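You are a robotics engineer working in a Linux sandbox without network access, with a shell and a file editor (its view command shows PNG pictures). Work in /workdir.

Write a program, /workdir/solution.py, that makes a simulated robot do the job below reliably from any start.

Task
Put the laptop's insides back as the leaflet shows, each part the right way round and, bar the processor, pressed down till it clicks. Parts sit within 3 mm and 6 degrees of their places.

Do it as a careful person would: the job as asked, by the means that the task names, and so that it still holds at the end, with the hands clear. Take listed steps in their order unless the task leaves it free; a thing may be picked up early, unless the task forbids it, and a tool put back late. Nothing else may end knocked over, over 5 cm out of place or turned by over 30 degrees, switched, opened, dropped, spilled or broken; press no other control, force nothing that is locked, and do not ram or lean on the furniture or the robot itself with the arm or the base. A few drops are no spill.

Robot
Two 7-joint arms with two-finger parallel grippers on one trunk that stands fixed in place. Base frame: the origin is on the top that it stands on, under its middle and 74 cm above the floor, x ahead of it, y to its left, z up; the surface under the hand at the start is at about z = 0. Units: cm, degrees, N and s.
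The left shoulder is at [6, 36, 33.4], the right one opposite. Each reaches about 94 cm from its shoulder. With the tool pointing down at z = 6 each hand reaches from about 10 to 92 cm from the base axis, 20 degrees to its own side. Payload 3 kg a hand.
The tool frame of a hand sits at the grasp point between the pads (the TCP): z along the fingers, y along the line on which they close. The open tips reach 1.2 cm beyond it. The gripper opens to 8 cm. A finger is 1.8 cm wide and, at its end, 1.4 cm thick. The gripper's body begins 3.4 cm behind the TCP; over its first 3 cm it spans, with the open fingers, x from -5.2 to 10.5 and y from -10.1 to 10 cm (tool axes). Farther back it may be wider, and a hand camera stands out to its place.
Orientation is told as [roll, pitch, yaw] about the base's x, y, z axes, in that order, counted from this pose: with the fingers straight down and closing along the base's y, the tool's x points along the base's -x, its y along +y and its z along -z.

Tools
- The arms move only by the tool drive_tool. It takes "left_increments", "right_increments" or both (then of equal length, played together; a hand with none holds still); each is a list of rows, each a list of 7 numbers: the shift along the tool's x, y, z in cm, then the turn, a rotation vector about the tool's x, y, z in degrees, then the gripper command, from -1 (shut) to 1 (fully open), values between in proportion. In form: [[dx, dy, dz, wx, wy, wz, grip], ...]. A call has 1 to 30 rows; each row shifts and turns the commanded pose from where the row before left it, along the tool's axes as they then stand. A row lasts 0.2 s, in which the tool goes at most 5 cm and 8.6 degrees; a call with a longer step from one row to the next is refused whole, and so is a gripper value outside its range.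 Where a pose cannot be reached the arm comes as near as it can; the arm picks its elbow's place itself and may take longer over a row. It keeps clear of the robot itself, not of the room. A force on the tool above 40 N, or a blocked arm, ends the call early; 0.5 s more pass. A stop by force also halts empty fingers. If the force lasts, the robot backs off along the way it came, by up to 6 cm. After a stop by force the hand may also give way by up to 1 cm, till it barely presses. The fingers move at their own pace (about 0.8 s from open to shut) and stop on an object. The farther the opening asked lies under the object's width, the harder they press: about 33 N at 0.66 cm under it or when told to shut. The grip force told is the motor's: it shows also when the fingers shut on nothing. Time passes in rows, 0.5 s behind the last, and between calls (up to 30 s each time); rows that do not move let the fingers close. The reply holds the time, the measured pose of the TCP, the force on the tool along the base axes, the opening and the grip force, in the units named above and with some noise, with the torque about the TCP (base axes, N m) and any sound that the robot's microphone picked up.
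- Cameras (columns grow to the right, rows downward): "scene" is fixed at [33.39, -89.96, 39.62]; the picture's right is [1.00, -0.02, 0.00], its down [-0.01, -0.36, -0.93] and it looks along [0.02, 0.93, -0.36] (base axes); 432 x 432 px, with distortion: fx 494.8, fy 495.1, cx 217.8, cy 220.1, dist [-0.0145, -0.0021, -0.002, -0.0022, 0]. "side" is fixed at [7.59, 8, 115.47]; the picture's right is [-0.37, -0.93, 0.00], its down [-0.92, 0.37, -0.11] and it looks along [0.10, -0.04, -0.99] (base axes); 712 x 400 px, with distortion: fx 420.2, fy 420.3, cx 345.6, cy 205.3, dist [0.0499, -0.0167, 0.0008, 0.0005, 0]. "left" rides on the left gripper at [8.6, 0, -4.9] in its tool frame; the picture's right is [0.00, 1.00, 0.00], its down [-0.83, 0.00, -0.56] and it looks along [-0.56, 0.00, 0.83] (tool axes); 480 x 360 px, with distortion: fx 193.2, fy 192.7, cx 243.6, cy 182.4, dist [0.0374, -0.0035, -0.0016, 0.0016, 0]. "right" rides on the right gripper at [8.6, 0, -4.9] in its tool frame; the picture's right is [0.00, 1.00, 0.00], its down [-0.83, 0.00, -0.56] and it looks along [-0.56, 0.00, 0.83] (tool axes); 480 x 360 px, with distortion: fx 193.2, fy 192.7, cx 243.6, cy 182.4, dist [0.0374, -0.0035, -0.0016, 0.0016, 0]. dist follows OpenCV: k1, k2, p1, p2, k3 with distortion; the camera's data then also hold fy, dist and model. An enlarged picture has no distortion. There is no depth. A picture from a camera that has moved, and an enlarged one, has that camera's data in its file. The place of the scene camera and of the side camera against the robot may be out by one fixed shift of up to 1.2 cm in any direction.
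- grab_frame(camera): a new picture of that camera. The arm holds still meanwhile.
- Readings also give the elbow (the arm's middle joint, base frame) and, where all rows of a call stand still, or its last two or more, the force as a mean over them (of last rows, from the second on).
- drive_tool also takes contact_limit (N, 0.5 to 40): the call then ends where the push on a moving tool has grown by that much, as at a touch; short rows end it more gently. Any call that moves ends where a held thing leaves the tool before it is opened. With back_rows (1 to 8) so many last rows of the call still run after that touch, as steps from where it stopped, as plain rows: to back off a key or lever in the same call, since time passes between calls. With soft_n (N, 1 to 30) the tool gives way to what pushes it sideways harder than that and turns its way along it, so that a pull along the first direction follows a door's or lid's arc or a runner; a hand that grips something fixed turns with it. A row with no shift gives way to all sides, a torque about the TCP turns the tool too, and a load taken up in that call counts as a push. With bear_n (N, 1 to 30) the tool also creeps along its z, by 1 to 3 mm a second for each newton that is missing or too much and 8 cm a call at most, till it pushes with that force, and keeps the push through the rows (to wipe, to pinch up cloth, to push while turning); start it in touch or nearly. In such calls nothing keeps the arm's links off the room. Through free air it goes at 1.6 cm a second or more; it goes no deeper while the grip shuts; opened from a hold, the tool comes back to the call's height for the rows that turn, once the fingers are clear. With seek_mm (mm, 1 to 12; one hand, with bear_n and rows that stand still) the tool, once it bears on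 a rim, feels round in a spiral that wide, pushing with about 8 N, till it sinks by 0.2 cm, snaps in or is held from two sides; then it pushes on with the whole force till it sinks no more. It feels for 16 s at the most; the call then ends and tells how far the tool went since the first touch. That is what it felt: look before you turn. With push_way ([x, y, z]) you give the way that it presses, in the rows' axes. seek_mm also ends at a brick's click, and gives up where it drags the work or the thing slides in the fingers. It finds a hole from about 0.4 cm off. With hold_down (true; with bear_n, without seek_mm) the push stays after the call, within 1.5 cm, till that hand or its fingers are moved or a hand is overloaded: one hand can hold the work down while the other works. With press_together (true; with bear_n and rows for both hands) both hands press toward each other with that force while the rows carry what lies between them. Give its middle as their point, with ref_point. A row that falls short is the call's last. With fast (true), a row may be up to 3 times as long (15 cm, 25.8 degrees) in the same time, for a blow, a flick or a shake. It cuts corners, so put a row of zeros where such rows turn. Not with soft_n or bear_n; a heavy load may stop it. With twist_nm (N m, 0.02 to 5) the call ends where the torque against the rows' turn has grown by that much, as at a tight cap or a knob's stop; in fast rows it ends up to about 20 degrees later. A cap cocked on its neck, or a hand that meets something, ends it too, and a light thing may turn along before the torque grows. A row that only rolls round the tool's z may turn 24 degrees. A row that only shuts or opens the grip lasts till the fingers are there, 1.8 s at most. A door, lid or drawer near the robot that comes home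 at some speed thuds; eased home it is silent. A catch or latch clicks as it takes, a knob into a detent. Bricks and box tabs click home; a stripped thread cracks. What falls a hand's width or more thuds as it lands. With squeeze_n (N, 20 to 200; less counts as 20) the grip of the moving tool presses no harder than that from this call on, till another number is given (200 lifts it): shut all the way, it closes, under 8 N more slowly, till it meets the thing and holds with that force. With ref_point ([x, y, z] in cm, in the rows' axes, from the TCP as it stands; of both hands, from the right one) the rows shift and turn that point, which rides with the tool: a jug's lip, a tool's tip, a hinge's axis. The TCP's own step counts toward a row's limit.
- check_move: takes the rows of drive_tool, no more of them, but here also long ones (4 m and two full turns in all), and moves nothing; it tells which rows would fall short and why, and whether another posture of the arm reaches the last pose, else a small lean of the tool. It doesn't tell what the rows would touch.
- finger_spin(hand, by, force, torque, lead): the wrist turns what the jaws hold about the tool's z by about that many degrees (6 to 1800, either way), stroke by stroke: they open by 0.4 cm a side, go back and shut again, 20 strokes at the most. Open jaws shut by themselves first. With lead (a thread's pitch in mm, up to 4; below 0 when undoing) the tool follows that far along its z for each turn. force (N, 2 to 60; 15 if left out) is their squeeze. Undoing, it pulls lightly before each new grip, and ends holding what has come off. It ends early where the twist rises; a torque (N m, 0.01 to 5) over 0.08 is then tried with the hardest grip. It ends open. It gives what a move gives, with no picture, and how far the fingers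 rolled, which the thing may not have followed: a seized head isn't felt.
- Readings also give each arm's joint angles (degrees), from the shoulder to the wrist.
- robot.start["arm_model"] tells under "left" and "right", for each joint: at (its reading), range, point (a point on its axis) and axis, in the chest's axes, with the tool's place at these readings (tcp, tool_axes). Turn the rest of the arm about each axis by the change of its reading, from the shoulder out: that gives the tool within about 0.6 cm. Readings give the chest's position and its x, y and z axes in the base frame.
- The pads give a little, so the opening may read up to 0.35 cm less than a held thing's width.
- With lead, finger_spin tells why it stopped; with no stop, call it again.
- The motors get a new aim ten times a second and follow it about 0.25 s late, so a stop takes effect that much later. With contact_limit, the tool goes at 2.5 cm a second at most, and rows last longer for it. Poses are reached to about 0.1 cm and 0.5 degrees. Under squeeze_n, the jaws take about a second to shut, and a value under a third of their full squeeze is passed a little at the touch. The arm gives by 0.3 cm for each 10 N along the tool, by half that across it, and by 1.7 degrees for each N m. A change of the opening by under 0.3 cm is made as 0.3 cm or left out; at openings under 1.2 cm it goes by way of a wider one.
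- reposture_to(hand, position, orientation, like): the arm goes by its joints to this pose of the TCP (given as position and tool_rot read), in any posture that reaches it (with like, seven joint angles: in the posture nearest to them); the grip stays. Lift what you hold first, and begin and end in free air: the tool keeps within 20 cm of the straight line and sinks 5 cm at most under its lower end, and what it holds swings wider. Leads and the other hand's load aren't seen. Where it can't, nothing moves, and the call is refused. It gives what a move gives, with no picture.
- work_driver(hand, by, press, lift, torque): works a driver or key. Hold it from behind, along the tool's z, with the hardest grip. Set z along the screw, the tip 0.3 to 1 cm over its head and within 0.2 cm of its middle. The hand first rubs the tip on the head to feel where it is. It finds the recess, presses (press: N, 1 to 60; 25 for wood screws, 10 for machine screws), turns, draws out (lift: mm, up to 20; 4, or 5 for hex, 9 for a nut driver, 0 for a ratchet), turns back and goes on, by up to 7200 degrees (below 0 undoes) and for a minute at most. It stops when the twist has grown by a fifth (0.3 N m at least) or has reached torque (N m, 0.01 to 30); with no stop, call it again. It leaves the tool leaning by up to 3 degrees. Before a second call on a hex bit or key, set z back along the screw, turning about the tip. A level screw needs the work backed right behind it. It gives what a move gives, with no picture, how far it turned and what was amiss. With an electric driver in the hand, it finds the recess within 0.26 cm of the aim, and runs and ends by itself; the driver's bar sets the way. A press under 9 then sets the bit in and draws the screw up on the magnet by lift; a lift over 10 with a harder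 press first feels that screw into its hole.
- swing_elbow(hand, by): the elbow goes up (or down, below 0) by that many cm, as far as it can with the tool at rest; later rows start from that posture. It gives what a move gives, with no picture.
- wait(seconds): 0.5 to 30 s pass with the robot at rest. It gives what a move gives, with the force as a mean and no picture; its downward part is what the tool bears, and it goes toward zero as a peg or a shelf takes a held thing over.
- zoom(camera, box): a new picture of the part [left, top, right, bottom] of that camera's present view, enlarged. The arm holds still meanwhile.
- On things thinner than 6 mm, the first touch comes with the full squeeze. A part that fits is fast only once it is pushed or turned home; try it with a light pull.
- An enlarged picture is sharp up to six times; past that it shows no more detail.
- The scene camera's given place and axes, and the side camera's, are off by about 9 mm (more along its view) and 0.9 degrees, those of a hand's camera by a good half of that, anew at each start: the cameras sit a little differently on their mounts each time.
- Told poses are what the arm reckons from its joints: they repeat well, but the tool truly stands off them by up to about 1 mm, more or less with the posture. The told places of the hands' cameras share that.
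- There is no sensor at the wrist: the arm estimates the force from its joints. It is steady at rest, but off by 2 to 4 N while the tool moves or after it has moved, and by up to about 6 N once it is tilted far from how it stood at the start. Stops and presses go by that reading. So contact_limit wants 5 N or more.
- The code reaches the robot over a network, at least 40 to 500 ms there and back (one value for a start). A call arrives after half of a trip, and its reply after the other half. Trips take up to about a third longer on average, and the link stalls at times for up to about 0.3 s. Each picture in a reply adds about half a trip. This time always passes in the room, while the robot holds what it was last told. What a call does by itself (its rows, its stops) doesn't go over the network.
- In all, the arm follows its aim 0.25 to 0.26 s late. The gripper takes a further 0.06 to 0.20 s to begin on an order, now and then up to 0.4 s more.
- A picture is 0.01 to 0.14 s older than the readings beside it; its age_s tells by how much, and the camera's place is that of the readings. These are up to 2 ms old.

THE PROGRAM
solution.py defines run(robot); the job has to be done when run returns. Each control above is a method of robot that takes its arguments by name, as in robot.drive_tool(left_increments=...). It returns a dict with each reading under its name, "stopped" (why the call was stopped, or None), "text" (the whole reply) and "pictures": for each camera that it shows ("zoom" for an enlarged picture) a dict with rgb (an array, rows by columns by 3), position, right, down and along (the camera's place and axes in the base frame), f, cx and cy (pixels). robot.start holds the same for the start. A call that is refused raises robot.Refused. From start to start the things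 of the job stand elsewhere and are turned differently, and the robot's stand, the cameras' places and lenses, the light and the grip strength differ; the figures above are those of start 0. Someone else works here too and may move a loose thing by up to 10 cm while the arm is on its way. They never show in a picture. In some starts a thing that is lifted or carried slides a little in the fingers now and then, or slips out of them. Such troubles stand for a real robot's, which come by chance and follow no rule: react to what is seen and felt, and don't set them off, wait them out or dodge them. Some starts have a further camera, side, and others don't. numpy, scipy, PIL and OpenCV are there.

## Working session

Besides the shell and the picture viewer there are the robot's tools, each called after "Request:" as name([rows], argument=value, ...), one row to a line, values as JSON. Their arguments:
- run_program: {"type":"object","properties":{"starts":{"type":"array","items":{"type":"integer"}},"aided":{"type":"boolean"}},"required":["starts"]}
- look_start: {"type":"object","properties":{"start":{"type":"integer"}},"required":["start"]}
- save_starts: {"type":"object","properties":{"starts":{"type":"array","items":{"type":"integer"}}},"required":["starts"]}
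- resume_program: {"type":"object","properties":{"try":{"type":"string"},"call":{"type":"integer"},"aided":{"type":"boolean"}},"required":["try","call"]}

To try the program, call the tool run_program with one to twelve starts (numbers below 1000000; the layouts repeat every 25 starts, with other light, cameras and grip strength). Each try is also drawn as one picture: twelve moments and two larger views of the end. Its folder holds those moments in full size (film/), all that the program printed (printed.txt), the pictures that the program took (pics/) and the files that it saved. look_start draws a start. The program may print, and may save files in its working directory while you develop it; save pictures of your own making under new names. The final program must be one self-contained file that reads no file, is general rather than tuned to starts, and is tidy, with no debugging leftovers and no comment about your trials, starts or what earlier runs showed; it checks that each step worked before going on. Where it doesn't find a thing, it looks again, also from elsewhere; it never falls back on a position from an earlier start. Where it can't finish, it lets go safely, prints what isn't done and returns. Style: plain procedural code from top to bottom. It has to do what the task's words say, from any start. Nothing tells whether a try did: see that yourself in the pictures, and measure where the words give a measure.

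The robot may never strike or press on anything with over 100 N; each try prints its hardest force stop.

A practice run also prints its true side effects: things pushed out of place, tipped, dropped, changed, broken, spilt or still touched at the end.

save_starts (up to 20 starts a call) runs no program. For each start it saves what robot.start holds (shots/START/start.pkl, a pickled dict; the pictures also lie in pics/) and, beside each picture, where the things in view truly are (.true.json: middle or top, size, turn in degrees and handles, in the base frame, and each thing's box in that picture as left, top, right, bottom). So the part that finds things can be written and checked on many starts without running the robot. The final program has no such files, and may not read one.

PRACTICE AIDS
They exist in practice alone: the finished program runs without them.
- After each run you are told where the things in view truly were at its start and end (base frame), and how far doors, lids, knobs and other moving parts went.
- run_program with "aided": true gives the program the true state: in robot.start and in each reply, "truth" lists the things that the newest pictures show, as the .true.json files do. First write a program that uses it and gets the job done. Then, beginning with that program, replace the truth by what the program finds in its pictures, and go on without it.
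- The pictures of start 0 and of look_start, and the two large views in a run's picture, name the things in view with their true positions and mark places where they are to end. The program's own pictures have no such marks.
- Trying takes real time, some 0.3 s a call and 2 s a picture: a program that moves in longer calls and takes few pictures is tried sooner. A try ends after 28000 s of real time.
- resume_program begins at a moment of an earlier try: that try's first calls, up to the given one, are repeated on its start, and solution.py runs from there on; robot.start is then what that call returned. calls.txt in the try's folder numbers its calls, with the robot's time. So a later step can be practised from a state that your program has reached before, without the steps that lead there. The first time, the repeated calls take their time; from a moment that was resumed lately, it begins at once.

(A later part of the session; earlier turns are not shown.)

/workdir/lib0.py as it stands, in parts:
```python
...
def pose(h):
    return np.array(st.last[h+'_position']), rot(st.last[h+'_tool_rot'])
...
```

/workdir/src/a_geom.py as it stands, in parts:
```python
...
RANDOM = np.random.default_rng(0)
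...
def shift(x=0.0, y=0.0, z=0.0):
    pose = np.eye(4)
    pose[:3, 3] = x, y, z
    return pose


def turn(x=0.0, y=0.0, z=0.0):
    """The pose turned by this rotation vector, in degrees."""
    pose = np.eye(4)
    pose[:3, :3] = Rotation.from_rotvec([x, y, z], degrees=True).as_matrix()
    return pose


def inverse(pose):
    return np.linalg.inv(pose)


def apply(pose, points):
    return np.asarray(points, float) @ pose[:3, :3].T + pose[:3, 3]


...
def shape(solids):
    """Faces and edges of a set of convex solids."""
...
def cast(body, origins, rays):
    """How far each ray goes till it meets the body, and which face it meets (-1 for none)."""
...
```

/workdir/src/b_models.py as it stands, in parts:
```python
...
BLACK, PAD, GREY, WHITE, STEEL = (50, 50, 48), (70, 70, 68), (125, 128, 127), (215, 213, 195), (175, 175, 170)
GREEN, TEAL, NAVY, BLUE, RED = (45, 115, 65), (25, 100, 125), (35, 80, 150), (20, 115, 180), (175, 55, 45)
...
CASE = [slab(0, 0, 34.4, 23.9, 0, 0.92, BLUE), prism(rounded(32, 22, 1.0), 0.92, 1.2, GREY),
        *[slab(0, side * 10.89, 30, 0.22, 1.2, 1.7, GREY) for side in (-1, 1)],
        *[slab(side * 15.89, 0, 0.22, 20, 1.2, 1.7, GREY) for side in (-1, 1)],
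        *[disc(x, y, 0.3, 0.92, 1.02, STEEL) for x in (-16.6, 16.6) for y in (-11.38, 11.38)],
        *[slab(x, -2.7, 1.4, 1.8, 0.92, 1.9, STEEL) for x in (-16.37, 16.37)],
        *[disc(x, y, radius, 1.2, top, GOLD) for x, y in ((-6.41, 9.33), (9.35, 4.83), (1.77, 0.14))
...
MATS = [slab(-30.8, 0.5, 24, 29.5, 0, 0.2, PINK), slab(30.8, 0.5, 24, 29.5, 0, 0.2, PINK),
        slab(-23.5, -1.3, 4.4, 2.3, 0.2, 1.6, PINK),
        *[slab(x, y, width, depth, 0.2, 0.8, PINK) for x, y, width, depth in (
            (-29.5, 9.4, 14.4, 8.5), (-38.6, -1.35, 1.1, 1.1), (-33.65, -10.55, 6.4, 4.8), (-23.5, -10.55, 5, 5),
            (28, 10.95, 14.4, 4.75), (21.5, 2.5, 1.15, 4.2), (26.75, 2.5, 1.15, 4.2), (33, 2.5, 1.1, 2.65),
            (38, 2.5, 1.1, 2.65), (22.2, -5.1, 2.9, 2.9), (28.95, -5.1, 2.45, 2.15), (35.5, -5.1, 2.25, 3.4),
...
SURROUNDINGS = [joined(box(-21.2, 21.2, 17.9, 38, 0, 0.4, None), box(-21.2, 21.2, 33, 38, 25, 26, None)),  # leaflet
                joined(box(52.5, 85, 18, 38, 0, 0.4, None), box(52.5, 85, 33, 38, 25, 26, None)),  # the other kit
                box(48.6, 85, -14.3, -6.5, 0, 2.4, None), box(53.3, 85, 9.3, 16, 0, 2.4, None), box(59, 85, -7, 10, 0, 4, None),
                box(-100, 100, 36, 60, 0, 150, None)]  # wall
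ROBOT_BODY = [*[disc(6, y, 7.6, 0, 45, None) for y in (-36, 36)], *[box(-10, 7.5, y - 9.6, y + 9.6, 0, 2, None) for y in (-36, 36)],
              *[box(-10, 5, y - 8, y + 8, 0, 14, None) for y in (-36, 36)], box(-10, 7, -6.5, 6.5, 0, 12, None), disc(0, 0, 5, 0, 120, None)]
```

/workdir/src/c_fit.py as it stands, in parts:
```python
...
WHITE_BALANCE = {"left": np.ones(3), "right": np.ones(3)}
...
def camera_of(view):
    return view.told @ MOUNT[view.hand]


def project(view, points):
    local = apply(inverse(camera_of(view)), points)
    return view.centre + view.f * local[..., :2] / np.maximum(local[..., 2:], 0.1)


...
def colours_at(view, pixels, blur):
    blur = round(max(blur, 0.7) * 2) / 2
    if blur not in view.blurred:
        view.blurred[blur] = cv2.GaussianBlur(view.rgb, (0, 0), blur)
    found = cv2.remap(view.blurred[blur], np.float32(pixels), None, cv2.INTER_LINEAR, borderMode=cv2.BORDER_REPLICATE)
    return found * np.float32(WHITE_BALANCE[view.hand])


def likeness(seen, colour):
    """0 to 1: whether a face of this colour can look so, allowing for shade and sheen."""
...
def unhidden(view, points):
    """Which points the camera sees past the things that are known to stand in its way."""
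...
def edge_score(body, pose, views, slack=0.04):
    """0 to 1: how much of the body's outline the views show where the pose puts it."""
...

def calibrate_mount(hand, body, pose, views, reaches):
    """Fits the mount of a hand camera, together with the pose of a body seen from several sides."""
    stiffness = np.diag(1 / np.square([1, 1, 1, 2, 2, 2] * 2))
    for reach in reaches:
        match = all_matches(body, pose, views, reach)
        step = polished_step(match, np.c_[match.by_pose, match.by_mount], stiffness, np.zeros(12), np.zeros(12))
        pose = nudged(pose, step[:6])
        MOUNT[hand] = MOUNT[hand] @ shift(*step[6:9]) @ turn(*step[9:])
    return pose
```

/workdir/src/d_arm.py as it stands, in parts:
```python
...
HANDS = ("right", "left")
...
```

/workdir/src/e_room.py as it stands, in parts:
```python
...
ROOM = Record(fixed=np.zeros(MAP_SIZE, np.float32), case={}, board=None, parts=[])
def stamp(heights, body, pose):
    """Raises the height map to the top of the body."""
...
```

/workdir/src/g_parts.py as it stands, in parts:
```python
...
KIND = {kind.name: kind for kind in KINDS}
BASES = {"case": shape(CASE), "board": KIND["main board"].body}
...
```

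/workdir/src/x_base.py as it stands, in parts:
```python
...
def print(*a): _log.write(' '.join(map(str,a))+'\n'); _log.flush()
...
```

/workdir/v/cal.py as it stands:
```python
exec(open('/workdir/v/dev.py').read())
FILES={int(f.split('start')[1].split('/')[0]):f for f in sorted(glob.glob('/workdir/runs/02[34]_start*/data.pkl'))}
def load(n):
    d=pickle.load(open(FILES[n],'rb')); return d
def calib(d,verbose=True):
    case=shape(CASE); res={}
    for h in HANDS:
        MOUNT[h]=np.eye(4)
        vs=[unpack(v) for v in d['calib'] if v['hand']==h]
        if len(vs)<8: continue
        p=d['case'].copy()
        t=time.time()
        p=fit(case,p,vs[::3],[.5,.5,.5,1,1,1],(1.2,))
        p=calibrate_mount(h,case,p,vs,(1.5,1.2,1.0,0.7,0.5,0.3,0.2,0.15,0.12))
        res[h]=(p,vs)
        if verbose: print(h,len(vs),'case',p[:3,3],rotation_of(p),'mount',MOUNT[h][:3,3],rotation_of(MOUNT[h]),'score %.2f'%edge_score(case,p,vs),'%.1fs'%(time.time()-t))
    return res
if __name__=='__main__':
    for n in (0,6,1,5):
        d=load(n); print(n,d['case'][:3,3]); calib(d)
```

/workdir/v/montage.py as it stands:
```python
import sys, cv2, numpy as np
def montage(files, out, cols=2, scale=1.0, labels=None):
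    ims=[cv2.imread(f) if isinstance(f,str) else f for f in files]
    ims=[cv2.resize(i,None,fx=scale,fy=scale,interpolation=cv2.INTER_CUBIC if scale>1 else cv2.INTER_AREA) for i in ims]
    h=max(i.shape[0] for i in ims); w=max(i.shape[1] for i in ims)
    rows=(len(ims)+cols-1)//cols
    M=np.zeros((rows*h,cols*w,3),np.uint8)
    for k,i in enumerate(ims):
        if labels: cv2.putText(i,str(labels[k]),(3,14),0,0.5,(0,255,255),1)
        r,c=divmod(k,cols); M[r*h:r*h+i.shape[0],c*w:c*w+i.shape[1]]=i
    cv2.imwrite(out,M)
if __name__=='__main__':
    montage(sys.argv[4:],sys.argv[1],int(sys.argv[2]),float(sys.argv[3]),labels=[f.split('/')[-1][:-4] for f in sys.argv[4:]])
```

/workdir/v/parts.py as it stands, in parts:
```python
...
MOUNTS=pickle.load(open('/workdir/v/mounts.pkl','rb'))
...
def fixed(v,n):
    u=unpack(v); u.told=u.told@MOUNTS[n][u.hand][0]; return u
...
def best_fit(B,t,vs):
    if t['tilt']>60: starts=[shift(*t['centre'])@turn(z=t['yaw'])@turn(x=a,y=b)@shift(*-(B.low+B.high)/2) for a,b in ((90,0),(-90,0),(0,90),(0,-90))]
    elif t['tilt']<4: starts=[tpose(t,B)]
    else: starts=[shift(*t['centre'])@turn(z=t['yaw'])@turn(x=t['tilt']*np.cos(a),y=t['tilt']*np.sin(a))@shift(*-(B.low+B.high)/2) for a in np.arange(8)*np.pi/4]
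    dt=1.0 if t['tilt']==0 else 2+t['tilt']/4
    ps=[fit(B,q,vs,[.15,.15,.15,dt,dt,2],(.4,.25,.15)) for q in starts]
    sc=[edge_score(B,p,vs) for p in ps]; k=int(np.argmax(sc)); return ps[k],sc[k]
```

```bash
cd /workdir; cat src/x_collect.py; cat v/parts.py; cat v/dev.py; cat v/build
```

```text
import pickle
_log=open('log.txt','w')
def print(*a): _log.write(' '.join(map(str,a))+'\n'); _log.flush()
np.set_printoptions(precision=2,suppress=True,linewidth=170)
def pack(v): return dict(rgb=np.uint8(v.rgb),told=v.told,hand=v.hand,f=v.f,centre=v.centre,tool=tool_pose(v.hand),w=ROBOT.now[v.hand+'_grip_width'])
def run(robot):
    ROBOT.api=robot; ROBOT.now=robot.start
    out={'survey':[],'calib':[],'close':[],'truth':{}}
    try: collect(robot,out)
    finally: pickle.dump(out,open('data.pkl','wb'))
def collect(robot,out):
    T={(t['name'],tuple(t['centre'])):t for t in robot.start['truth']}
    stamp(ROOM.fixed,shape(ROBOT_BODY),np.eye(4))
    h='right'; use(h)
    c=np.array([36,-8,1.])
    travel(h,aimed_at(c,42,0,40)); v=picture_of(h,c,80); out['first']=pack(v)
    case=shape(CASE)
    flat=from_above(v,1.2,0.4,(15,60,-45,30))
    cands=likely_poses(flat,pattern_of(case,np.eye(4),0.4),360,2); print([(s,p[:3,3],heading_of(p@DOWN)[0]) for s,p in cands])
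    p=fit(case,cands[0][1],[v],[.5,.5,.5,1,1,1],(1.5,1.0,0.5)); out['case']=p
    print(p[:3,3],rotation_of(p),edge_score(case,p,[v],0.1))
    F=shift(*p[:2,3])@turn(z=-90)
    stamp(ROOM.fixed,shape(CASE+MATS+SURROUNDINGS),F)
    maps=height_maps()
    for h in HANDS:
        use(h)
        for yaw,pitch,off in [(-80,44,0),(-80,15,0),(0,20,0),(0,44,0),(80,44,0),(80,20,0),(170,30,0),(170,5,0)]:
            c=apply(F,[0,0,1.2]); g=aimed_at(c,22,bearing(h,c)-SIDE[h]*yaw,pitch)
            if not within_reach(h,g,maps): print('skip',h,yaw,pitch); continue
            travel(h,g,maps)
            for x,y in ((-8,-5),(8,-5),(-8,5),(8,5)): out['calib'].append(pack(picture_of(h,apply(F,[x,y,1.2]),20)))
        print('calib',h,ROBOT.now['time_s'])
        ys=(6,-16,-38,-60) if h=='right' else (28,50)
        for i,y in enumerate(ys):
            for x in (10,27,44,60)[::1 if i%2 else -1]:
                c=np.array([x,y,1.]); c[2]=1
                if height_at(maps.plain,c)>20: c[0]+=8 if x<30 else -8
                if height_at(maps.plain,c)>4: c[0]=52
                ps=vantage(h,c,30,maps)
                if not ps: print('no vantage',c); continue
                try: travel(h,ps[0],maps)
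                except Trouble as e: print(e); continue
                out['survey'].append(pack(picture_of(h,c,34)))
        print('survey',h,ROBOT.now['time_s'])
        for t in call('grab_frame',camera='scene')['truth']:
            if not any(t['name']==k[0] and np.linalg.norm(np.subtract(t['centre'],k[1]))<0.5 for k in T): T[(t['name'],tuple(t['centre']))]=t
        for t in sorted(T.values(),key=lambda t:t['centre'][1]):
            c=np.array(t['centre'])
            if (c[1]>8)!=(h=='left'): continue
            size=max(t['size']); d=13+0.5*size
            ps=vantage(h,c,d,maps,(-.3*d,.3*d)) or vantage(h,c,d+5,maps,(-.3*d,.3*d))
            if not ps: print('no vantage',t['name'],c); continue
            vs=[]
            for g in ps:
                try: travel(h,g,maps)
                except Trouble as e: print(t['name'],e); continue
                vs.append(pack(picture_of(h,c,size*1.3+5)))
            now=[u for u in call('zoom',camera=h,box=[0,0,480,360])['truth'] if u['name']==t['name']]
            now=min(now,key=lambda u:np.linalg.norm(u['centre']-c)) if now else t
            out['close'].append((now,vs))
        print('close',h,ROBOT.now['time_s'])
    out['truth']=list(T.values())
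exec(open('/workdir/v/cal.py').read().split("if __name__")[0]); exec(open('/workdir/v/mos.py').read())
MOUNTS=pickle.load(open('/workdir/v/mounts.pkl','rb'))
NAMES={'processor':'PROCESSOR','main board':'BOARD','cooling fan':'FAN','hard drive':'DRIVE','flat battery':'BATTERY','speaker':'SPEAKER','lid hinge':'HINGE','power jack':'JACK','port board':'PORTS','memory stick':'MEMORY','radio card':'RADIO','coin cell':'COIN','heat sink':'SINK'}
def fixed(v,n):
    u=unpack(v); u.told=u.told@MOUNTS[n][u.hand][0]; return u
def cases(name):
    for n in FILES:
        d=load(n)
        for t,vs in d['close']:
            if t['name']==name and vs: yield n,t,[fixed(v,n) for v in vs]
def tpose(t,body):
    c=(body.low+body.high)/2
    return shift(*t['centre'])@turn(z=t['yaw'])@shift(*-c)
def best_fit(B,t,vs):
    if t['tilt']>60: starts=[shift(*t['centre'])@turn(z=t['yaw'])@turn(x=a,y=b)@shift(*-(B.low+B.high)/2) for a,b in ((90,0),(-90,0),(0,90),(0,-90))]
    elif t['tilt']<4: starts=[tpose(t,B)]
    else: starts=[shift(*t['centre'])@turn(z=t['yaw'])@turn(x=t['tilt']*np.cos(a),y=t['tilt']*np.sin(a))@shift(*-(B.low+B.high)/2) for a in np.arange(8)*np.pi/4]
    dt=1.0 if t['tilt']==0 else 2+t['tilt']/4
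    ps=[fit(B,q,vs,[.15,.15,.15,dt,dt,2],(.4,.25,.15)) for q in starts]
    sc=[edge_score(B,p,vs) for p in ps]; k=int(np.argmax(sc)); return ps[k],sc[k]
import sys,pickle,time,glob,json
sys.path.insert(0,'/workdir/v')
import numpy as np, cv2
np.set_printoptions(precision=2,suppress=True,linewidth=170)
for f in sorted(glob.glob('/workdir/src/[a-w]_*.py')): exec(compile(open(f).read(),f,'exec'))
from montage import montage
import ortho as O
def overlay(body,pose,view,s=1.5,crop=None,flip=True):
    im=cv2.resize(np.uint8(view.rgb[:,:,::-1]),None,fx=s,fy=s,interpolation=cv2.INTER_CUBIC)
    eye=apply(inverse(pose),camera_of(view)[:3,3]); px=np.linalg.norm(eye)/view.f
    e=outline(body,eye,5*px/s,1.2*px); P=apply(pose,e.points); ok=unhidden(view,P)
    for u,v in (project(view,P[ok])+.5)*s-.5: cv2.circle(im,(int(round(u)),int(round(v))),1,(0,0,255),-1)
    return np.ascontiguousarray(im[::-1,::-1]) if flip else im
def orth(view,pose,x0,x1,y0,y1,z,s,grid=0.5):
    return O.ortho(dict(rgb=np.uint8(view.rgb),f=view.f,cx=view.centre[0],cy=view.centre[1]),pose,x0,x1,y0,y1,z,s,T=camera_of(view),grid=grid)[0]
def face_offsets(body,pose,views,reach=0.25,thr=0.015):
    sets=pose if views is None else [(pose,views)]
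    ms=[(all_matches(body,p,v,reach),p) for p,v in sets]
    for m,p in ms: m.pull=m.by_pose[:,:3]@p[:3,:3]
    m=Record(**{k:np.concatenate([vars(m)[k] for m,_ in ms]) for k in vars(ms[0][0])})
    a,b=body.sides[m.edge].T; t=unit(body.ends[m.edge,1]-body.ends[m.edge,0])
    A=np.linalg.inv(np.stack([body.planes[a,:3],body.planes[b,:3],t],1))
    pull=m.pull
    n=len(body.planes); J=np.zeros((len(a),n)); i=np.arange(len(a))
    J[i,a]+=dot(pull,A[:,:,0]); J[i,b]+=dot(pull,A[:,:,1])
    step=np.zeros(n)
    for w in (5,4,3,2,2,1.5,1.5,1.2):
        miss=(m.offset-(J@step)[:,None])/(w*m.stride[:,None]); c=m.strength*np.exp(-.5*miss**2); k=c.argmax(1)
        W=m.weight*c[i,k]/0.03**2; H=(J.T*W)@J+np.eye(n)/0.15**2
        step=np.linalg.solve(H,J.T@(W*m.offset[i,k]))
    sd=np.sqrt(np.diag(np.linalg.inv(H)))
    for s,(c,col) in enumerate(body.solids):
        if col is None: continue
        idx=np.where(body.owner==s)[0]; out=[]
        if len(idx)>8:
            ax=np.argmax(np.abs(body.planes[idx,:3]).max(0)*0+[(np.abs(body.planes[idx,k])<1e-4).sum() for k in range(3)])
            side=[j for j in idx if abs(body.planes[j,ax])<1e-4]; o=[k for k in range(3) if k!=ax]
            if side:
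                B=np.c_[body.planes[side][:,o],np.ones(len(side))]/sd[side,None]
                r=np.linalg.lstsq(B,step[side]/sd[side],rcond=None)[0]
                out.append('c{}={} dr={:.2f}'.format(''.join('xyz'[k] for k in o),c.mean(0)[o]+r[:2],r[2]))
            idx=[j for j in idx if j not in side]
        for j in idx:
            k=np.abs(body.planes[j,:3]).argmax(); sg=body.planes[j,k]
            if abs(sg)>0.99 and sd[j]<0.04: out.append('xyz'[k]+('1' if sg>0 else '0')+'=%.2f'%((-body.planes[j,3]+step[j])*sg)+('(%+.2f)'%(step[j]*sg) if abs(step[j])>thr else ''))
        print(' ',s,c.mean(0).round(1),' '.join(sorted(out)))

def unpack(d):
    return Record(rgb=np.float32(d['rgb']),told=d['told'],hand=d['hand'],f=d['f'],centre=d['centre'],blurred={},hiding=[(hand_shape(d['w']),d['tool'])],tool=d['tool'])
#!/bin/bash
# v/build [experiment]  -> solution.py
cd /workdir
python3 - "$@" <<'P'
import sys,glob
fs=sorted(glob.glob('src/[a-w]_*.py'))+['src/x_%s.py'%a for a in sys.argv[1:]]
open('solution.py','w').write('\n\n'.join(open(f).read() for f in fs))
P
python3 -c "import ast;ast.parse(open('solution.py').read())"
```

```bash
cd /workdir; cat v/cal.py | head -30; cat v/mos.py; cat > /tmp/t1.py <<'E'
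exec(open('/workdir/v/parts.py').read())
d=load(6)
print(len(d['survey']))
for t in d['truth']: print(t['name'],t['centre'],t['yaw'],t['tilt'])
ims=[np.uint8(v['rgb'][::-1,::-1,::-1]) for v in d['survey']]
ims=[cv2.resize(i,(320,240)) for i in ims]
while len(ims)%4: ims.append(ims[0]*0)
cv2.imwrite('/tmp/a.png',np.vstack([np.hstack(ims[i:i+4]) for i in range(0,len(ims),4)]))
E
python3 /tmp/t1.py
```

```text
exec(open('/workdir/v/dev.py').read())
FILES={int(f.split('start')[1].split('/')[0]):f for f in sorted(glob.glob('/workdir/runs/02[34]_start*/data.pkl'))}
def load(n):
    d=pickle.load(open(FILES[n],'rb')); return d
def calib(d,verbose=True):
    case=shape(CASE); res={}
    for h in HANDS:
        MOUNT[h]=np.eye(4)
        vs=[unpack(v) for v in d['calib'] if v['hand']==h]
        if len(vs)<8: continue
        p=d['case'].copy()
        t=time.time()
        p=fit(case,p,vs[::3],[.5,.5,.5,1,1,1],(1.2,))
        p=calibrate_mount(h,case,p,vs,(1.5,1.2,1.0,0.7,0.5,0.3,0.2,0.15,0.12))
        res[h]=(p,vs)
        if verbose: print(h,len(vs),'case',p[:3,3],rotation_of(p),'mount',MOUNT[h][:3,3],rotation_of(MOUNT[h]),'score %.2f'%edge_score(case,p,vs),'%.1fs'%(time.time()-t))
    return res
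if __name__=='__main__':
    for n in (0,6,1,5):
        d=load(n); print(n,d['case'][:3,3]); calib(d)
def mosaic(views,pose,x0,x1,y0,y1,z,s,grid=1.0,steep=None,power=0):
    xs=x0+(np.arange(int((x1-x0)*s))+.5)/s; ys=y1-(np.arange(int((y1-y0)*s))+.5)/s
    X,Y=np.meshgrid(xs,ys); P=apply(pose,np.stack([X,Y,X*0+z],-1)).astype('f4')
    S=np.zeros(P.shape,'f4'); W=np.zeros(P.shape[:2],'f4')+1e-20
    for v in views:
        px=project(v,P); im=cv2.remap(v.rgb[:,:,::-1].copy(),np.float32(px),None,cv2.INTER_CUBIC)
        Q=P[::8,::8]
        ok=unhidden(v,Q.reshape(-1,3)).reshape(Q.shape[:2]).astype(np.uint8)
        c=unit(camera_of(v)[:3,3]-Q)@pose[:3,2]
        w=cv2.erode(ok,np.ones((3,3)))*np.float32(c)**power
        if steep: w=w*(c>np.cos(np.radians(steep)))
        w=cv2.resize(np.float32(w),P.shape[1::-1],interpolation=cv2.INTER_NEAREST)
        S+=im*w[...,None]; W+=w
    m=np.uint8(np.clip(S/W[...,None],0,255))
    return O.addgrid(m,x0,x1,y0,y1,s,grid) if grid else m
21
processor [22.6, -23.1, 0.8] -50.0 14
main board [48.7, 16.3, 1.7] 134.0 0
cooling fan [24.4, 16.1, 1.4] 175.0 0
hard drive [14.2, -17.3, 0.4] -109.0 0
flat battery [58.6, -46.7, 0.5] 96.0 0
speaker [37.3, -39.2, 1.0] -86.0 20
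speaker [38.9, -42.7, 1.4] -90.0 0
lid hinge [50.8, -20.9, 0.6] 28.0 0
lid hinge [8.9, -51.3, 0.6] -13.0 0
power jack [25.1, 23.2, 0.8] 85.0 0
port board [31.4, -51.5, 1.3] -90.0 0
memory stick [24.6, -40.0, 1.0] -90.0 0
memory stick [24.6, -50.2, 1.0] -90.0 0
radio card [37.7, -49.1, 1.0] -115.0 0
coin cell [28.1, -57.0, 0.4] -92.0 0
heat sink [16.8, 6.9, 1.1] 16.0 3
```

View /tmp/a.png

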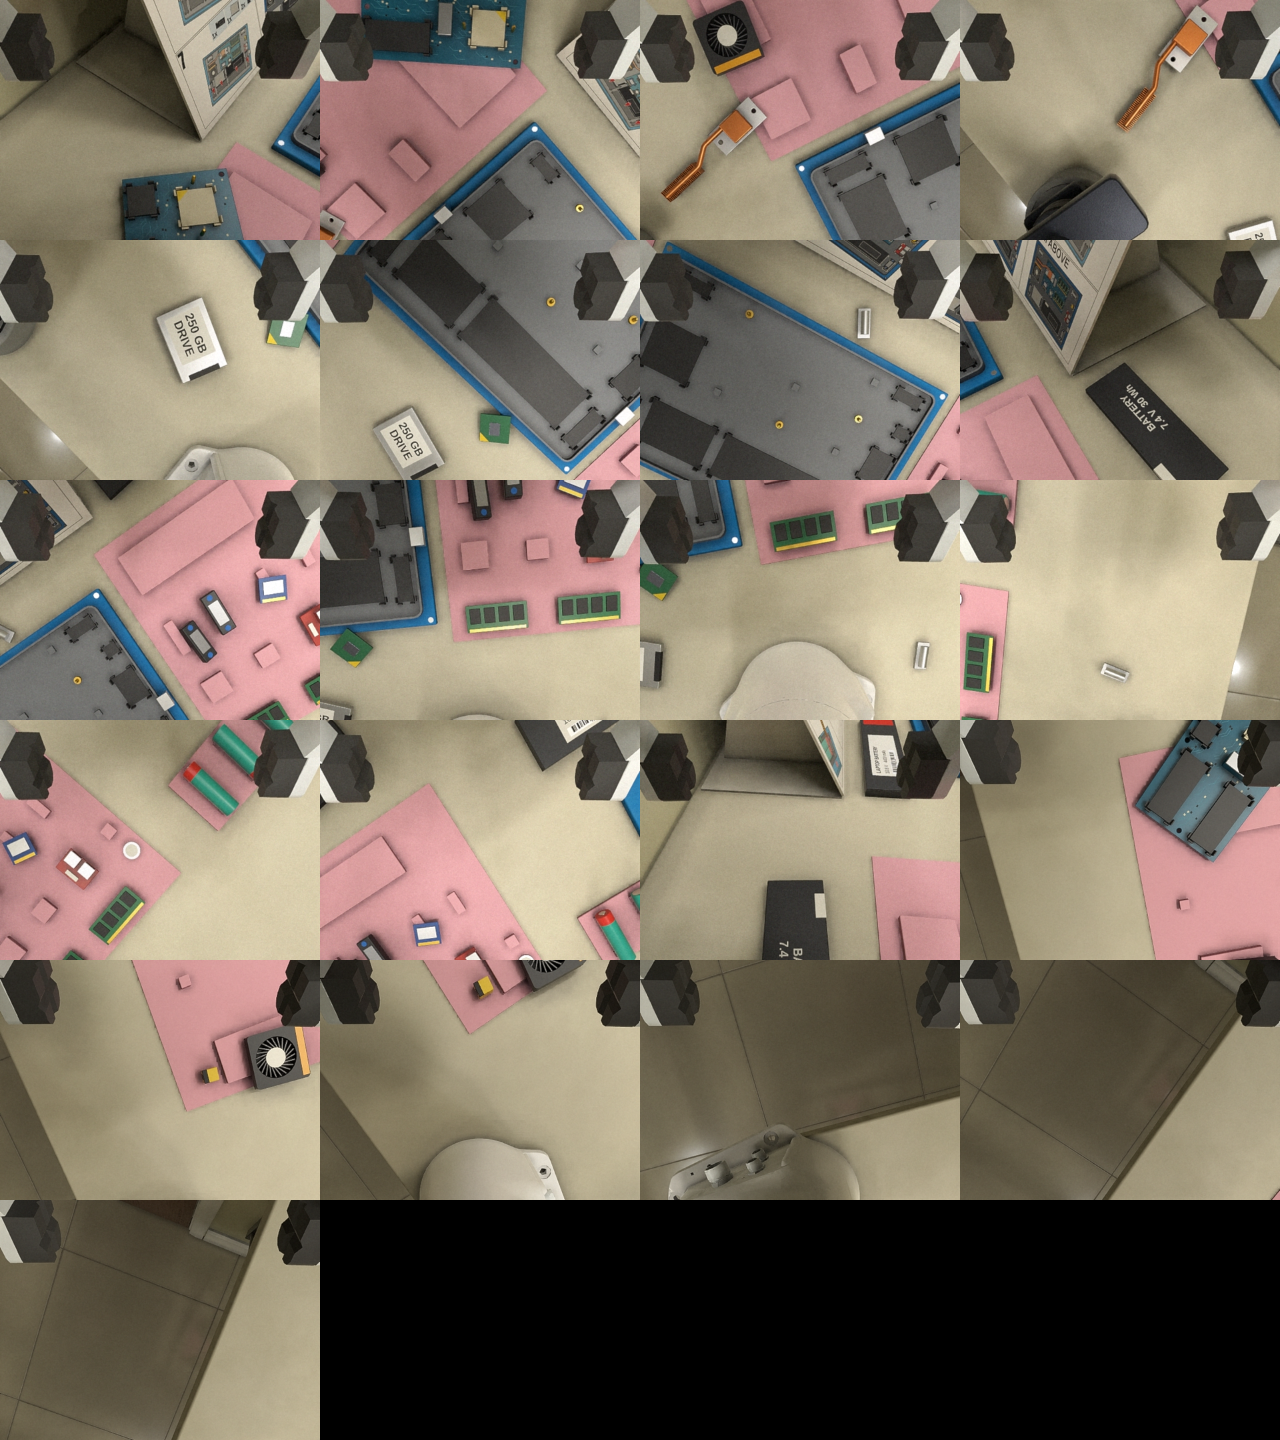

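```bash
cd /workdir; ls shots | tr '\n' ' '; ls shots/1 shots/1/pics; python3 - <<'E'
import json,glob,numpy as np
import matplotlib
E
cat > /tmp/t2.py <<'E'
import json,glob,numpy as np,cv2,pickle
L={}
for n in range(25):
    T={}
    for f in glob.glob('/workdir/shots/%d/pics/*.true.json'%n):
        j=json.load(open(f))
        for t in (j if isinstance(j,list) else j.get('things',j)):
            T[(t['name'],tuple(t.get('centre',t.get('middle',[0]))))]=t
    L[n]=list(T.values())
print(L[1][:3]); print(sorted({t['name'] for n in L for t in L[n]}))
pickle.dump(L,open('/workdir/v/layouts.pkl','wb'))
E
python3 /tmp/t2.py
```

```text
0 1 10 11 12 13 14 15 16 17 18 19 2 20 21 22 23 24 25 26 3 4 5 50 51 6 7 8 9 shots/1:
pics
start.pkl

shots/1/pics:
000_left.json
000_left.png
000_left.true.json
000_right.json
000_right.png
000_right.true.json
000_scene.json
000_scene.png
000_scene.true.json
000_side.json
000_side.png
000_side.true.json
[{'name': 'processor', 'centre': [37.9, -2.5, 1.1], 'size': [3.5, 3.5, 0.4], 'yaw': 0.0, 'tilt': 0, 'foot_top_z': [0.9, 1.2]}, {'name': 'main board', 'centre': [33.4, 46.8, 1.0], 'size': [17.0, 10.5, 1.8], 'yaw': -178.0, 'tilt': 1, 'foot_top_z': [0.0, 2.0]}, {'name': 'cooling fan', 'centre': [19.5, 30.6, 0.7], 'size': [5.6, 5.6, 1.1], 'yaw': -35.0, 'tilt': 2, 'foot_top_z': [0.0, 1.3]}]
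['coin cell', 'cooling fan', 'flat battery', 'hard drive', 'heat sink', 'lid hinge', 'main board', 'memory stick', 'port board', 'power jack', 'processor', 'radio card', 'speaker']Traceback (most recent call last):
  File "<stdin>", line 2, in <module>
ModuleNotFoundError: No module named 'matplotlib'
```

```bash
cd /workdir; cat > /tmp/t3.py <<'E'
exec(open('/workdir/v/parts.py').read())
def face_samples(body,pose,view,count=500):
    eye=apply(inverse(pose),camera_of(view)[:3,3])
    spots=RANDOM.uniform(body.low,body.high,(count,3))
    depth,faces=cast(body,eye,spots-eye)
    ok=(faces>=0)&np.isfinite(body.colours[faces,0])
    P=apply(pose,eye+(spots-eye)[ok]*depth[ok,None]); s=unhidden(view,P)
    if not s.any(): return np.zeros((0,3)),np.zeros((0,3))
    return body.colours[faces[ok]][s],colours_at(view,project(view,P[s])[None],1)[0]
case=shape(CASE)
for n in FILES:
    d=load(n)
    for h in HANDS:
        vs=[fixed(v,n) for v in d['calib'] if v['hand']==h]
        if not vs: continue
        S=[face_samples(case,MOUNTS[n][h][1],v) for v in vs]
        own=np.concatenate([s[0] for s in S]); seen=np.concatenate([s[1] for s in S])
        print(n,h,MOUNTS[n][h][1][:2,3],*[np.median(seen[np.all(own==c,1)],0) for c in (GREY,PAD,BLUE)], np.percentile(seen[np.all(own==GREY,1)].mean(1),[10,90]))
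E
python3 /tmp/t3.py
```

```text
0 right [36.43  3.86] [115.17 112.8  109.54] [68.17 64.58 61.54] [ 48.25 112.27 154.26] [ 90.92 141.14]
0 left [36.37  3.99] [114.18 114.14 112.92] [65.87 63.84 61.84] [ 43.23 107.05 146.82] [ 87.69 135.09]
6 right [ 36.43 -15.94] [90.54 90.25 86.42] [51.56 49.95 46.64] [ 40.44  95.59 129.61] [ 67.59 135.21]
6 left [ 36.42 -16.01] [113.31 113.01 108.19] [59.74 58.   54.05] [ 38.66 101.24 136.37] [ 75.75 133.52]
1 right [36.45 -1.04] [131.71 130.63 122.72] [74.82 72.58 66.67] [ 53.1  130.8  174.92] [105.2  155.92]
1 left [36.4  -0.96] [121.08 120.22 112.62] [73.02 70.86 65.26] [ 49.69 116.91 152.79] [ 88.87 141.9 ]
10 right [36.47  4.09] [116.73 111.63 103.45] [65.69 61.45 55.34] [ 44.5  109.74 143.99] [ 82.78 136.67]
10 left [36.4   4.06] [127.65 121.67 113.68] [73.04 68.34 62.94] [ 57.12 124.54 162.73] [ 88.3  154.76]
12 right [36.49  3.95] [108.94 107.83 103.42] [61.22 58.87 54.93] [ 41.37 101.02 135.86] [ 83.47 125.2 ]
12 left [36.42  3.97] [111.2  113.15 110.81] [67.6  67.49 64.56] [ 41.34 102.21 141.77] [ 83.85 136.55]
14 right [ 36.43 -16.02] [62.07 65.61 66.6 ] [32.92 34.17 34.04] [24.65 67.22 96.21] [45.85 91.1 ]
14 left [ 36.4  -15.96] [ 98.03 102.21 101.42] [54.99 56.17 54.32] [ 38.45  97.68 134.15] [ 71.25 125.14]
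2 right [ 36.48 -16.04] [111.7  107.43 100.48] [62.8  58.78 53.98] [ 47.53 108.92 139.62] [ 77.03 145.42]
2 left [ 36.4 -16. ] [94.31 91.9  86.72] [54.94 51.83 47.81] [ 36.56  90.13 117.96] [ 61.42 114.66]
21 right [36.48 -5.99] [100.16 100.91  94.3 ] [53.09 51.8  47.42] [ 44.4  104.24 138.92] [ 69.09 128.54]
21 left [36.4  -6.11] [112.67 111.85 104.59] [63.75 61.68 56.89] [ 45.9  108.77 141.97] [ 76.7  138.35]
22 right [ 36.42 -16.05] [104.52 104.69 100.69] [61.56 60.23 56.83] [ 42.29 102.93 137.45] [ 76.53 135.5 ]
22 left [ 36.43 -15.94] [115.27 118.51 116.93] [63.48 63.8  61.54] [ 40.9  113.45 157.25] [ 85.62 144.34]
23 right [ 36.39 -16.02] [119.33 119.84 112.53] [69.4  68.18 62.47] [ 52.59 120.7  160.53] [ 85.53 153.53]
23 left [ 36.3  -16.06] [123.13 117.66 106.76] [68.99 63.95 56.51] [ 48.97 111.23 141.77] [ 84.41 144.9 ]
3 right [ 36.42 -16.02] [104.75 111.1  110.04] [63.8  66.27 64.47] [ 42.95 108.26 153.22] [ 78.57 138.39]
3 left [ 36.32 -16.09] [104.67 108.57 104.25] [58.88 59.5  55.71] [ 43.2  101.4  137.92] [ 80.68 123.17]
5 right [36.44 -6.02] [104.37 107.93 104.9 ] [58.17 58.81 55.62] [ 41.58 108.81 150.03] [ 77.39 138.04]
5 left [36.45 -6.06] [119.21 116.62 111.1 ] [67.5  64.27 59.79] [ 45.32 112.78 149.32] [ 83.17 148.07]
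```

```bash
cd /workdir; python3 - <<'E'
s=open('src/c_fit.py').read()
s=s.replace('''def calibrate_mount(''','''def face_colours(body, pose, views):
    """For spots on the faces that the views show: their own colours and those that are seen."""
    own, seen = [np.zeros((0, 3))], [np.zeros((0, 3))]
    for view in views:
        eye = apply(inverse(pose), camera_of(view)[:3, 3])
        rays = RANDOM.uniform(body.low, body.high, (600, 3)) - eye
        depth, faces = cast(body, eye, rays)
        coloured = (faces >= 0) & np.isfinite(body.colours[faces, 0])
        points = apply(pose, eye + rays[coloured] * depth[coloured, None])
        shown = unhidden(view, points)
        if shown.any():
            own.append(body.colours[faces[coloured]][shown])
            seen.append(colours_at(view, project(view, points[shown])[None], 0.7)[0])
    return np.concatenate(own), np.concatenate(seen)


def colour_score(body, pose, views):
    """0 to 1: whether each of the body's colours shows where the pose puts it."""
    own, seen = face_colours(body, pose, views)
    alike = likeness(seen, own)
    groups = [alike[np.all(own == colour, axis=1)] for colour in np.unique(own, axis=0)]
    if len(own) < 100:
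        return 0.0
    return float(np.exp(np.average([np.log(group.mean() + 0.01) for group in groups],
                                   weights=[min(len(group), 25) for group in groups])))


def evidence(body, pose, views):
    """0 to 1: how sure it is that the views show the body at the pose."""
    pixel = max(np.linalg.norm(camera_of(view)[:3, 3] - pose[:3, 3]) / view.f for view in views)
    return edge_score(body, pose, views, max(0.05, pixel)) * colour_score(body, pose, views)


def calibrate_mount(''')
open('src/c_fit.py','w').write(s)
E
cat > v/find0.py <<'E'
exec(open('/workdir/v/parts.py').read())
def prepare(n):
    d=load(n); case=BASES['case']
    for h in HANDS:
        WHITE_BALANCE[h]=np.ones(3)
        own,seen=face_colours(case,MOUNTS[n][h][1],[fixed(v,n) for v in d['calib'] if v['hand']==h])
        WHITE_BALANCE[h]=0.92*np.array(GREY)/np.median(seen[np.all(own==GREY,1)],0)
        ROOM.case[h]=MOUNTS[n][h][1]
    F=shift(*(ROOM.case['left'][:2,3]+ROOM.case['right'][:2,3])/2)@turn(z=-90)
    ROOM.fixed[:]=0; stamp(ROOM.fixed,shape(ROBOT_BODY),np.eye(4)); stamp(ROOM.fixed,shape(CASE+MATS+SURROUNDINGS),F)
    return d,F
if __name__=='__main__':
    R={}; TR={}
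    for n in FILES:
        d,F=prepare(n)
        for t,vs in d['close']:
            if not vs: continue
            vs=[fixed(v,n) for v in vs]; B=KIND[t['name']].body
            p,s=best_fit(B,t,vs)
            TR.setdefault(n,[]).append((t,p))
            R.setdefault(t['name'],[]).append((n,edge_score(B,p,vs,0.05),colour_score(B,p,vs),face_colours(B,p,vs)))
    pickle.dump(TR,open('/workdir/v/trueposes.pkl','wb'))
    for k,L in R.items():
        print(k); print('  e',np.sort([x[1] for x in L])); print('  c',np.sort([x[2] for x in L]), [x[0] for x in L if x[1]*x[2]<0.3])
        own=np.concatenate([x[3][0] for x in L]); seen=np.concatenate([x[3][1] for x in L])
        for c in np.unique(own,axis=0):
            m=np.all(own==c,1); print('    ',c,np.median(seen[m],0).round(),np.percentile(seen[m].mean(1),[10,90]).round(),'%.2f'%likeness(seen[m],c).mean())
E
time python3 v/find0.py
```

```text
Traceback (most recent call last):
  File "/workdir/v/find0.py", line 18, in <module>
    vs=[fixed(v,n) for v in vs]; B=KIND[t['name']].body
                                   ~~~~^^^^^^^^^^^
KeyError: 'battery cover'

real	0m21.078s
user	0m40.100s
sys	0m1.187s
```

```bash
cd /workdir; sed -i "s/            if not vs: continue/            if not vs or t['name'] not in KIND: continue/" v/find0.py; export OMP_NUM_THREADS=1 OPENBLAS_NUM_THREADS=1; time python3 v/find0.py
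```

```text
flat battery
  e [0.57 0.61 0.63 0.66 0.67 0.72 0.75 0.78 0.81 0.83 0.84]
  c [0.92 0.93 0.94 0.95 0.95 0.96 0.96 0.97 0.97 0.98 0.99] []
     [50. 50. 48.] [54. 53. 51.] [36. 81.] 0.93
     [215. 213. 195.] [208. 207. 192.] [137. 248.] 0.96
port board
  e [0.52 0.6  0.61 0.63 0.66 0.66 0.67 0.67 0.68 0.69 0.7  0.7 ]
  c [0.83 0.91 0.92 0.92 0.92 0.92 0.92 0.93 0.93 0.94 0.95 0.95] []
     [175.  55.  45.] [173.  95.  89.] [ 83. 151.] 0.94
     [175. 175. 170.] [227. 228. 240.] [ 95. 293.] 0.89
     [215. 213. 195.] [238. 236. 225.] [154. 279.] 0.91
memory stick
  e [0.58 0.59 0.64 0.65 0.66 0.68 0.71 0.71 0.73 0.73 0.74 0.74 0.74 0.75 0.75 0.75 0.76 0.77 0.77 0.79 0.82 0.83 0.86 0.88]
  c [0.65 0.74 0.75 0.8  0.85 0.86 0.86 0.87 0.87 0.87 0.87 0.88 0.9  0.92 0.92 0.93 0.94 0.94 0.94 0.95 0.95 0.97 0.97 0.97] []
     [ 45. 115.  65.] [ 94. 133. 102.] [ 72. 140.] 0.84
     [50. 50. 48.] [68. 69. 65.] [48. 85.] 0.91
     [215. 175.  60.] [248. 245. 142.] [141. 259.] 0.87
radio card
  e [0.51 0.51 0.62 0.63 0.63 0.63 0.65 0.66 0.67 0.67 0.68 0.69]
  c [0.76 0.85 0.88 0.9  0.9  0.92 0.92 0.95 0.97 0.98 0.98 0.98] []
     [ 35.  80. 150.] [ 92. 113. 160.] [ 84. 152.] 0.87
     [175. 175. 170.] [245. 248. 256.] [138. 289.] 0.99
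     [215. 175.  60.] [251. 238. 125.] [135. 259.] 0.88
speaker
  e [0.59 0.6  0.62 0.65 0.66 0.66 0.67 0.68 0.68 0.68 0.69 0.7  0.7  0.7  0.71 0.71 0.71 0.72 0.72 0.72 0.74 0.76 0.77 0.78]
  c [0.91 0.91 0.91 0.91 0.92 0.93 0.94 0.94 0.94 0.94 0.95 0.95 0.96 0.96 0.96 0.96 0.97 0.97 0.98 0.98 0.98 0.99 0.99 0.99] []
     [ 20. 115. 180.] [ 59. 106. 172.] [ 82. 138.] 0.98
     [50. 50. 48.] [67. 65. 64.] [43. 92.] 0.84
     [175. 175. 170.] [178. 179. 177.] [122. 231.] 1.00
lid hinge
  e [0.57 0.58 0.58 0.6  0.61 0.62 0.63 0.67 0.68 0.68 0.69 0.69 0.7  0.7  0.71 0.71 0.72 0.72 0.73 0.8 ]
  c [0.97 1.   1.   1.01 1.01 1.01 1.01 1.01 1.01 1.01 1.01 1.01 1.01 1.01 1.01 1.01 1.01 1.01 1.01 1.01] []
     [175. 175. 170.] [168. 164. 154.] [118. 251.] 1.00
processor
  e [0.11 0.13 0.14 0.34 0.56 0.63 0.65 0.68 0.69 0.73 0.76 0.77]
  c [0.39 0.45 0.47 0.75 0.92 0.95 0.96 0.96 0.97 0.98 1.   1.01] [1, 2, 3, 5]
     [ 45. 115.  65.] [ 81. 114.  92.] [ 72. 128.] 0.79
     [175. 175. 170.] [112. 115. 119.] [ 68. 277.] 0.96
     [215. 175.  60.] [212. 183.  65.] [ 93. 186.] 0.75
power jack
  e [0.5  0.57 0.64 0.64 0.66 0.68 0.69 0.69 0.71 0.73]
  c [0.52 0.63 0.89 0.9  0.91 0.92 0.93 0.94 0.94 0.95] [10]
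     [50. 50. 48.] [48. 46. 41.] [29. 78.] 0.86
     [195. 160.  30.] [172. 145.  39.] [ 77. 161.] 0.97
hard drive
  e [0.59 0.64 0.64 0.66 0.66 0.68 0.68 0.69 0.69 0.73 0.74 0.76]
  c [0.94 0.95 0.95 0.95 0.96 0.96 0.96 0.97 0.97 0.97 0.98 0.98] []
     [50. 50. 48.] [57. 56. 54.] [37. 75.] 0.96
     [175. 175. 170.] [186. 187. 181.] [117. 257.] 1.00
     [215. 213. 195.] [215. 214. 203.] [ 79. 249.] 0.89
main board
  e [0.42 0.45 0.49 0.5  0.51 0.56 0.56 0.56 0.57 0.57]
  c [0.85 0.86 0.87 0.89 0.92 0.92 0.92 0.94 0.97 0.97] []
     [ 25. 100. 125.] [ 47.  86. 100.] [ 50. 123.] 0.94
     [70. 70. 68.] [57. 57. 56.] [39. 98.] 0.96
     [175. 175. 170.] [118. 117. 110.] [ 42. 209.] 0.83
     [200. 190. 155.] [188. 178. 145.] [119. 197.] 0.92
     [215. 175.  60.] [78. 77. 44.] [ 40. 103.] 0.58
cooling fan
  e [0.58 0.62 0.62 0.63 0.64 0.64 0.64 0.64 0.65 0.66 0.67 0.67]
  c [0.91 0.92 0.92 0.92 0.93 0.93 0.93 0.94 0.94 0.94 0.94 0.94] []
     [50. 50. 48.] [48. 48. 45.] [ 8. 84.] 0.78
     [215. 150.  45.] [203. 147.  52.] [ 96. 172.] 1.00
     [215. 213. 195.] [202. 201. 187.] [148. 221.] 1.00
heat sink
  e [0.48 0.55 0.56 0.57 0.57 0.57 0.6  0.6  0.6  0.65 0.66]
  c [0.86 0.89 0.89 0.9  0.91 0.91 0.92 0.93 0.93 0.93 0.96] []
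     [95. 95. 85.] [71. 68. 62.] [ 32. 103.] 0.82
     [120.  65.  30.] [101.  64.  39.] [ 33. 135.] 0.87
     [175. 175. 170.] [174. 169. 161.] [ 97. 257.] 0.98
     [195. 115.  55.] [168. 103.  53.] [ 68. 190.] 0.94
coin cell
  e [0.   0.64 0.66 0.66 0.7  0.7  0.7  0.71 0.72 0.74]
  c [0.   1.   1.01 1.01 1.01 1.01 1.01 1.01 1.01 1.01] [23]
     [175. 175. 170.] [229. 233. 239.] [132. 278.] 0.99
     [215. 213. 195.] [223. 221. 205.] [174. 242.] 1.00
real	0m31.337s
user	0m29.830s
sys	0m1.353s
```

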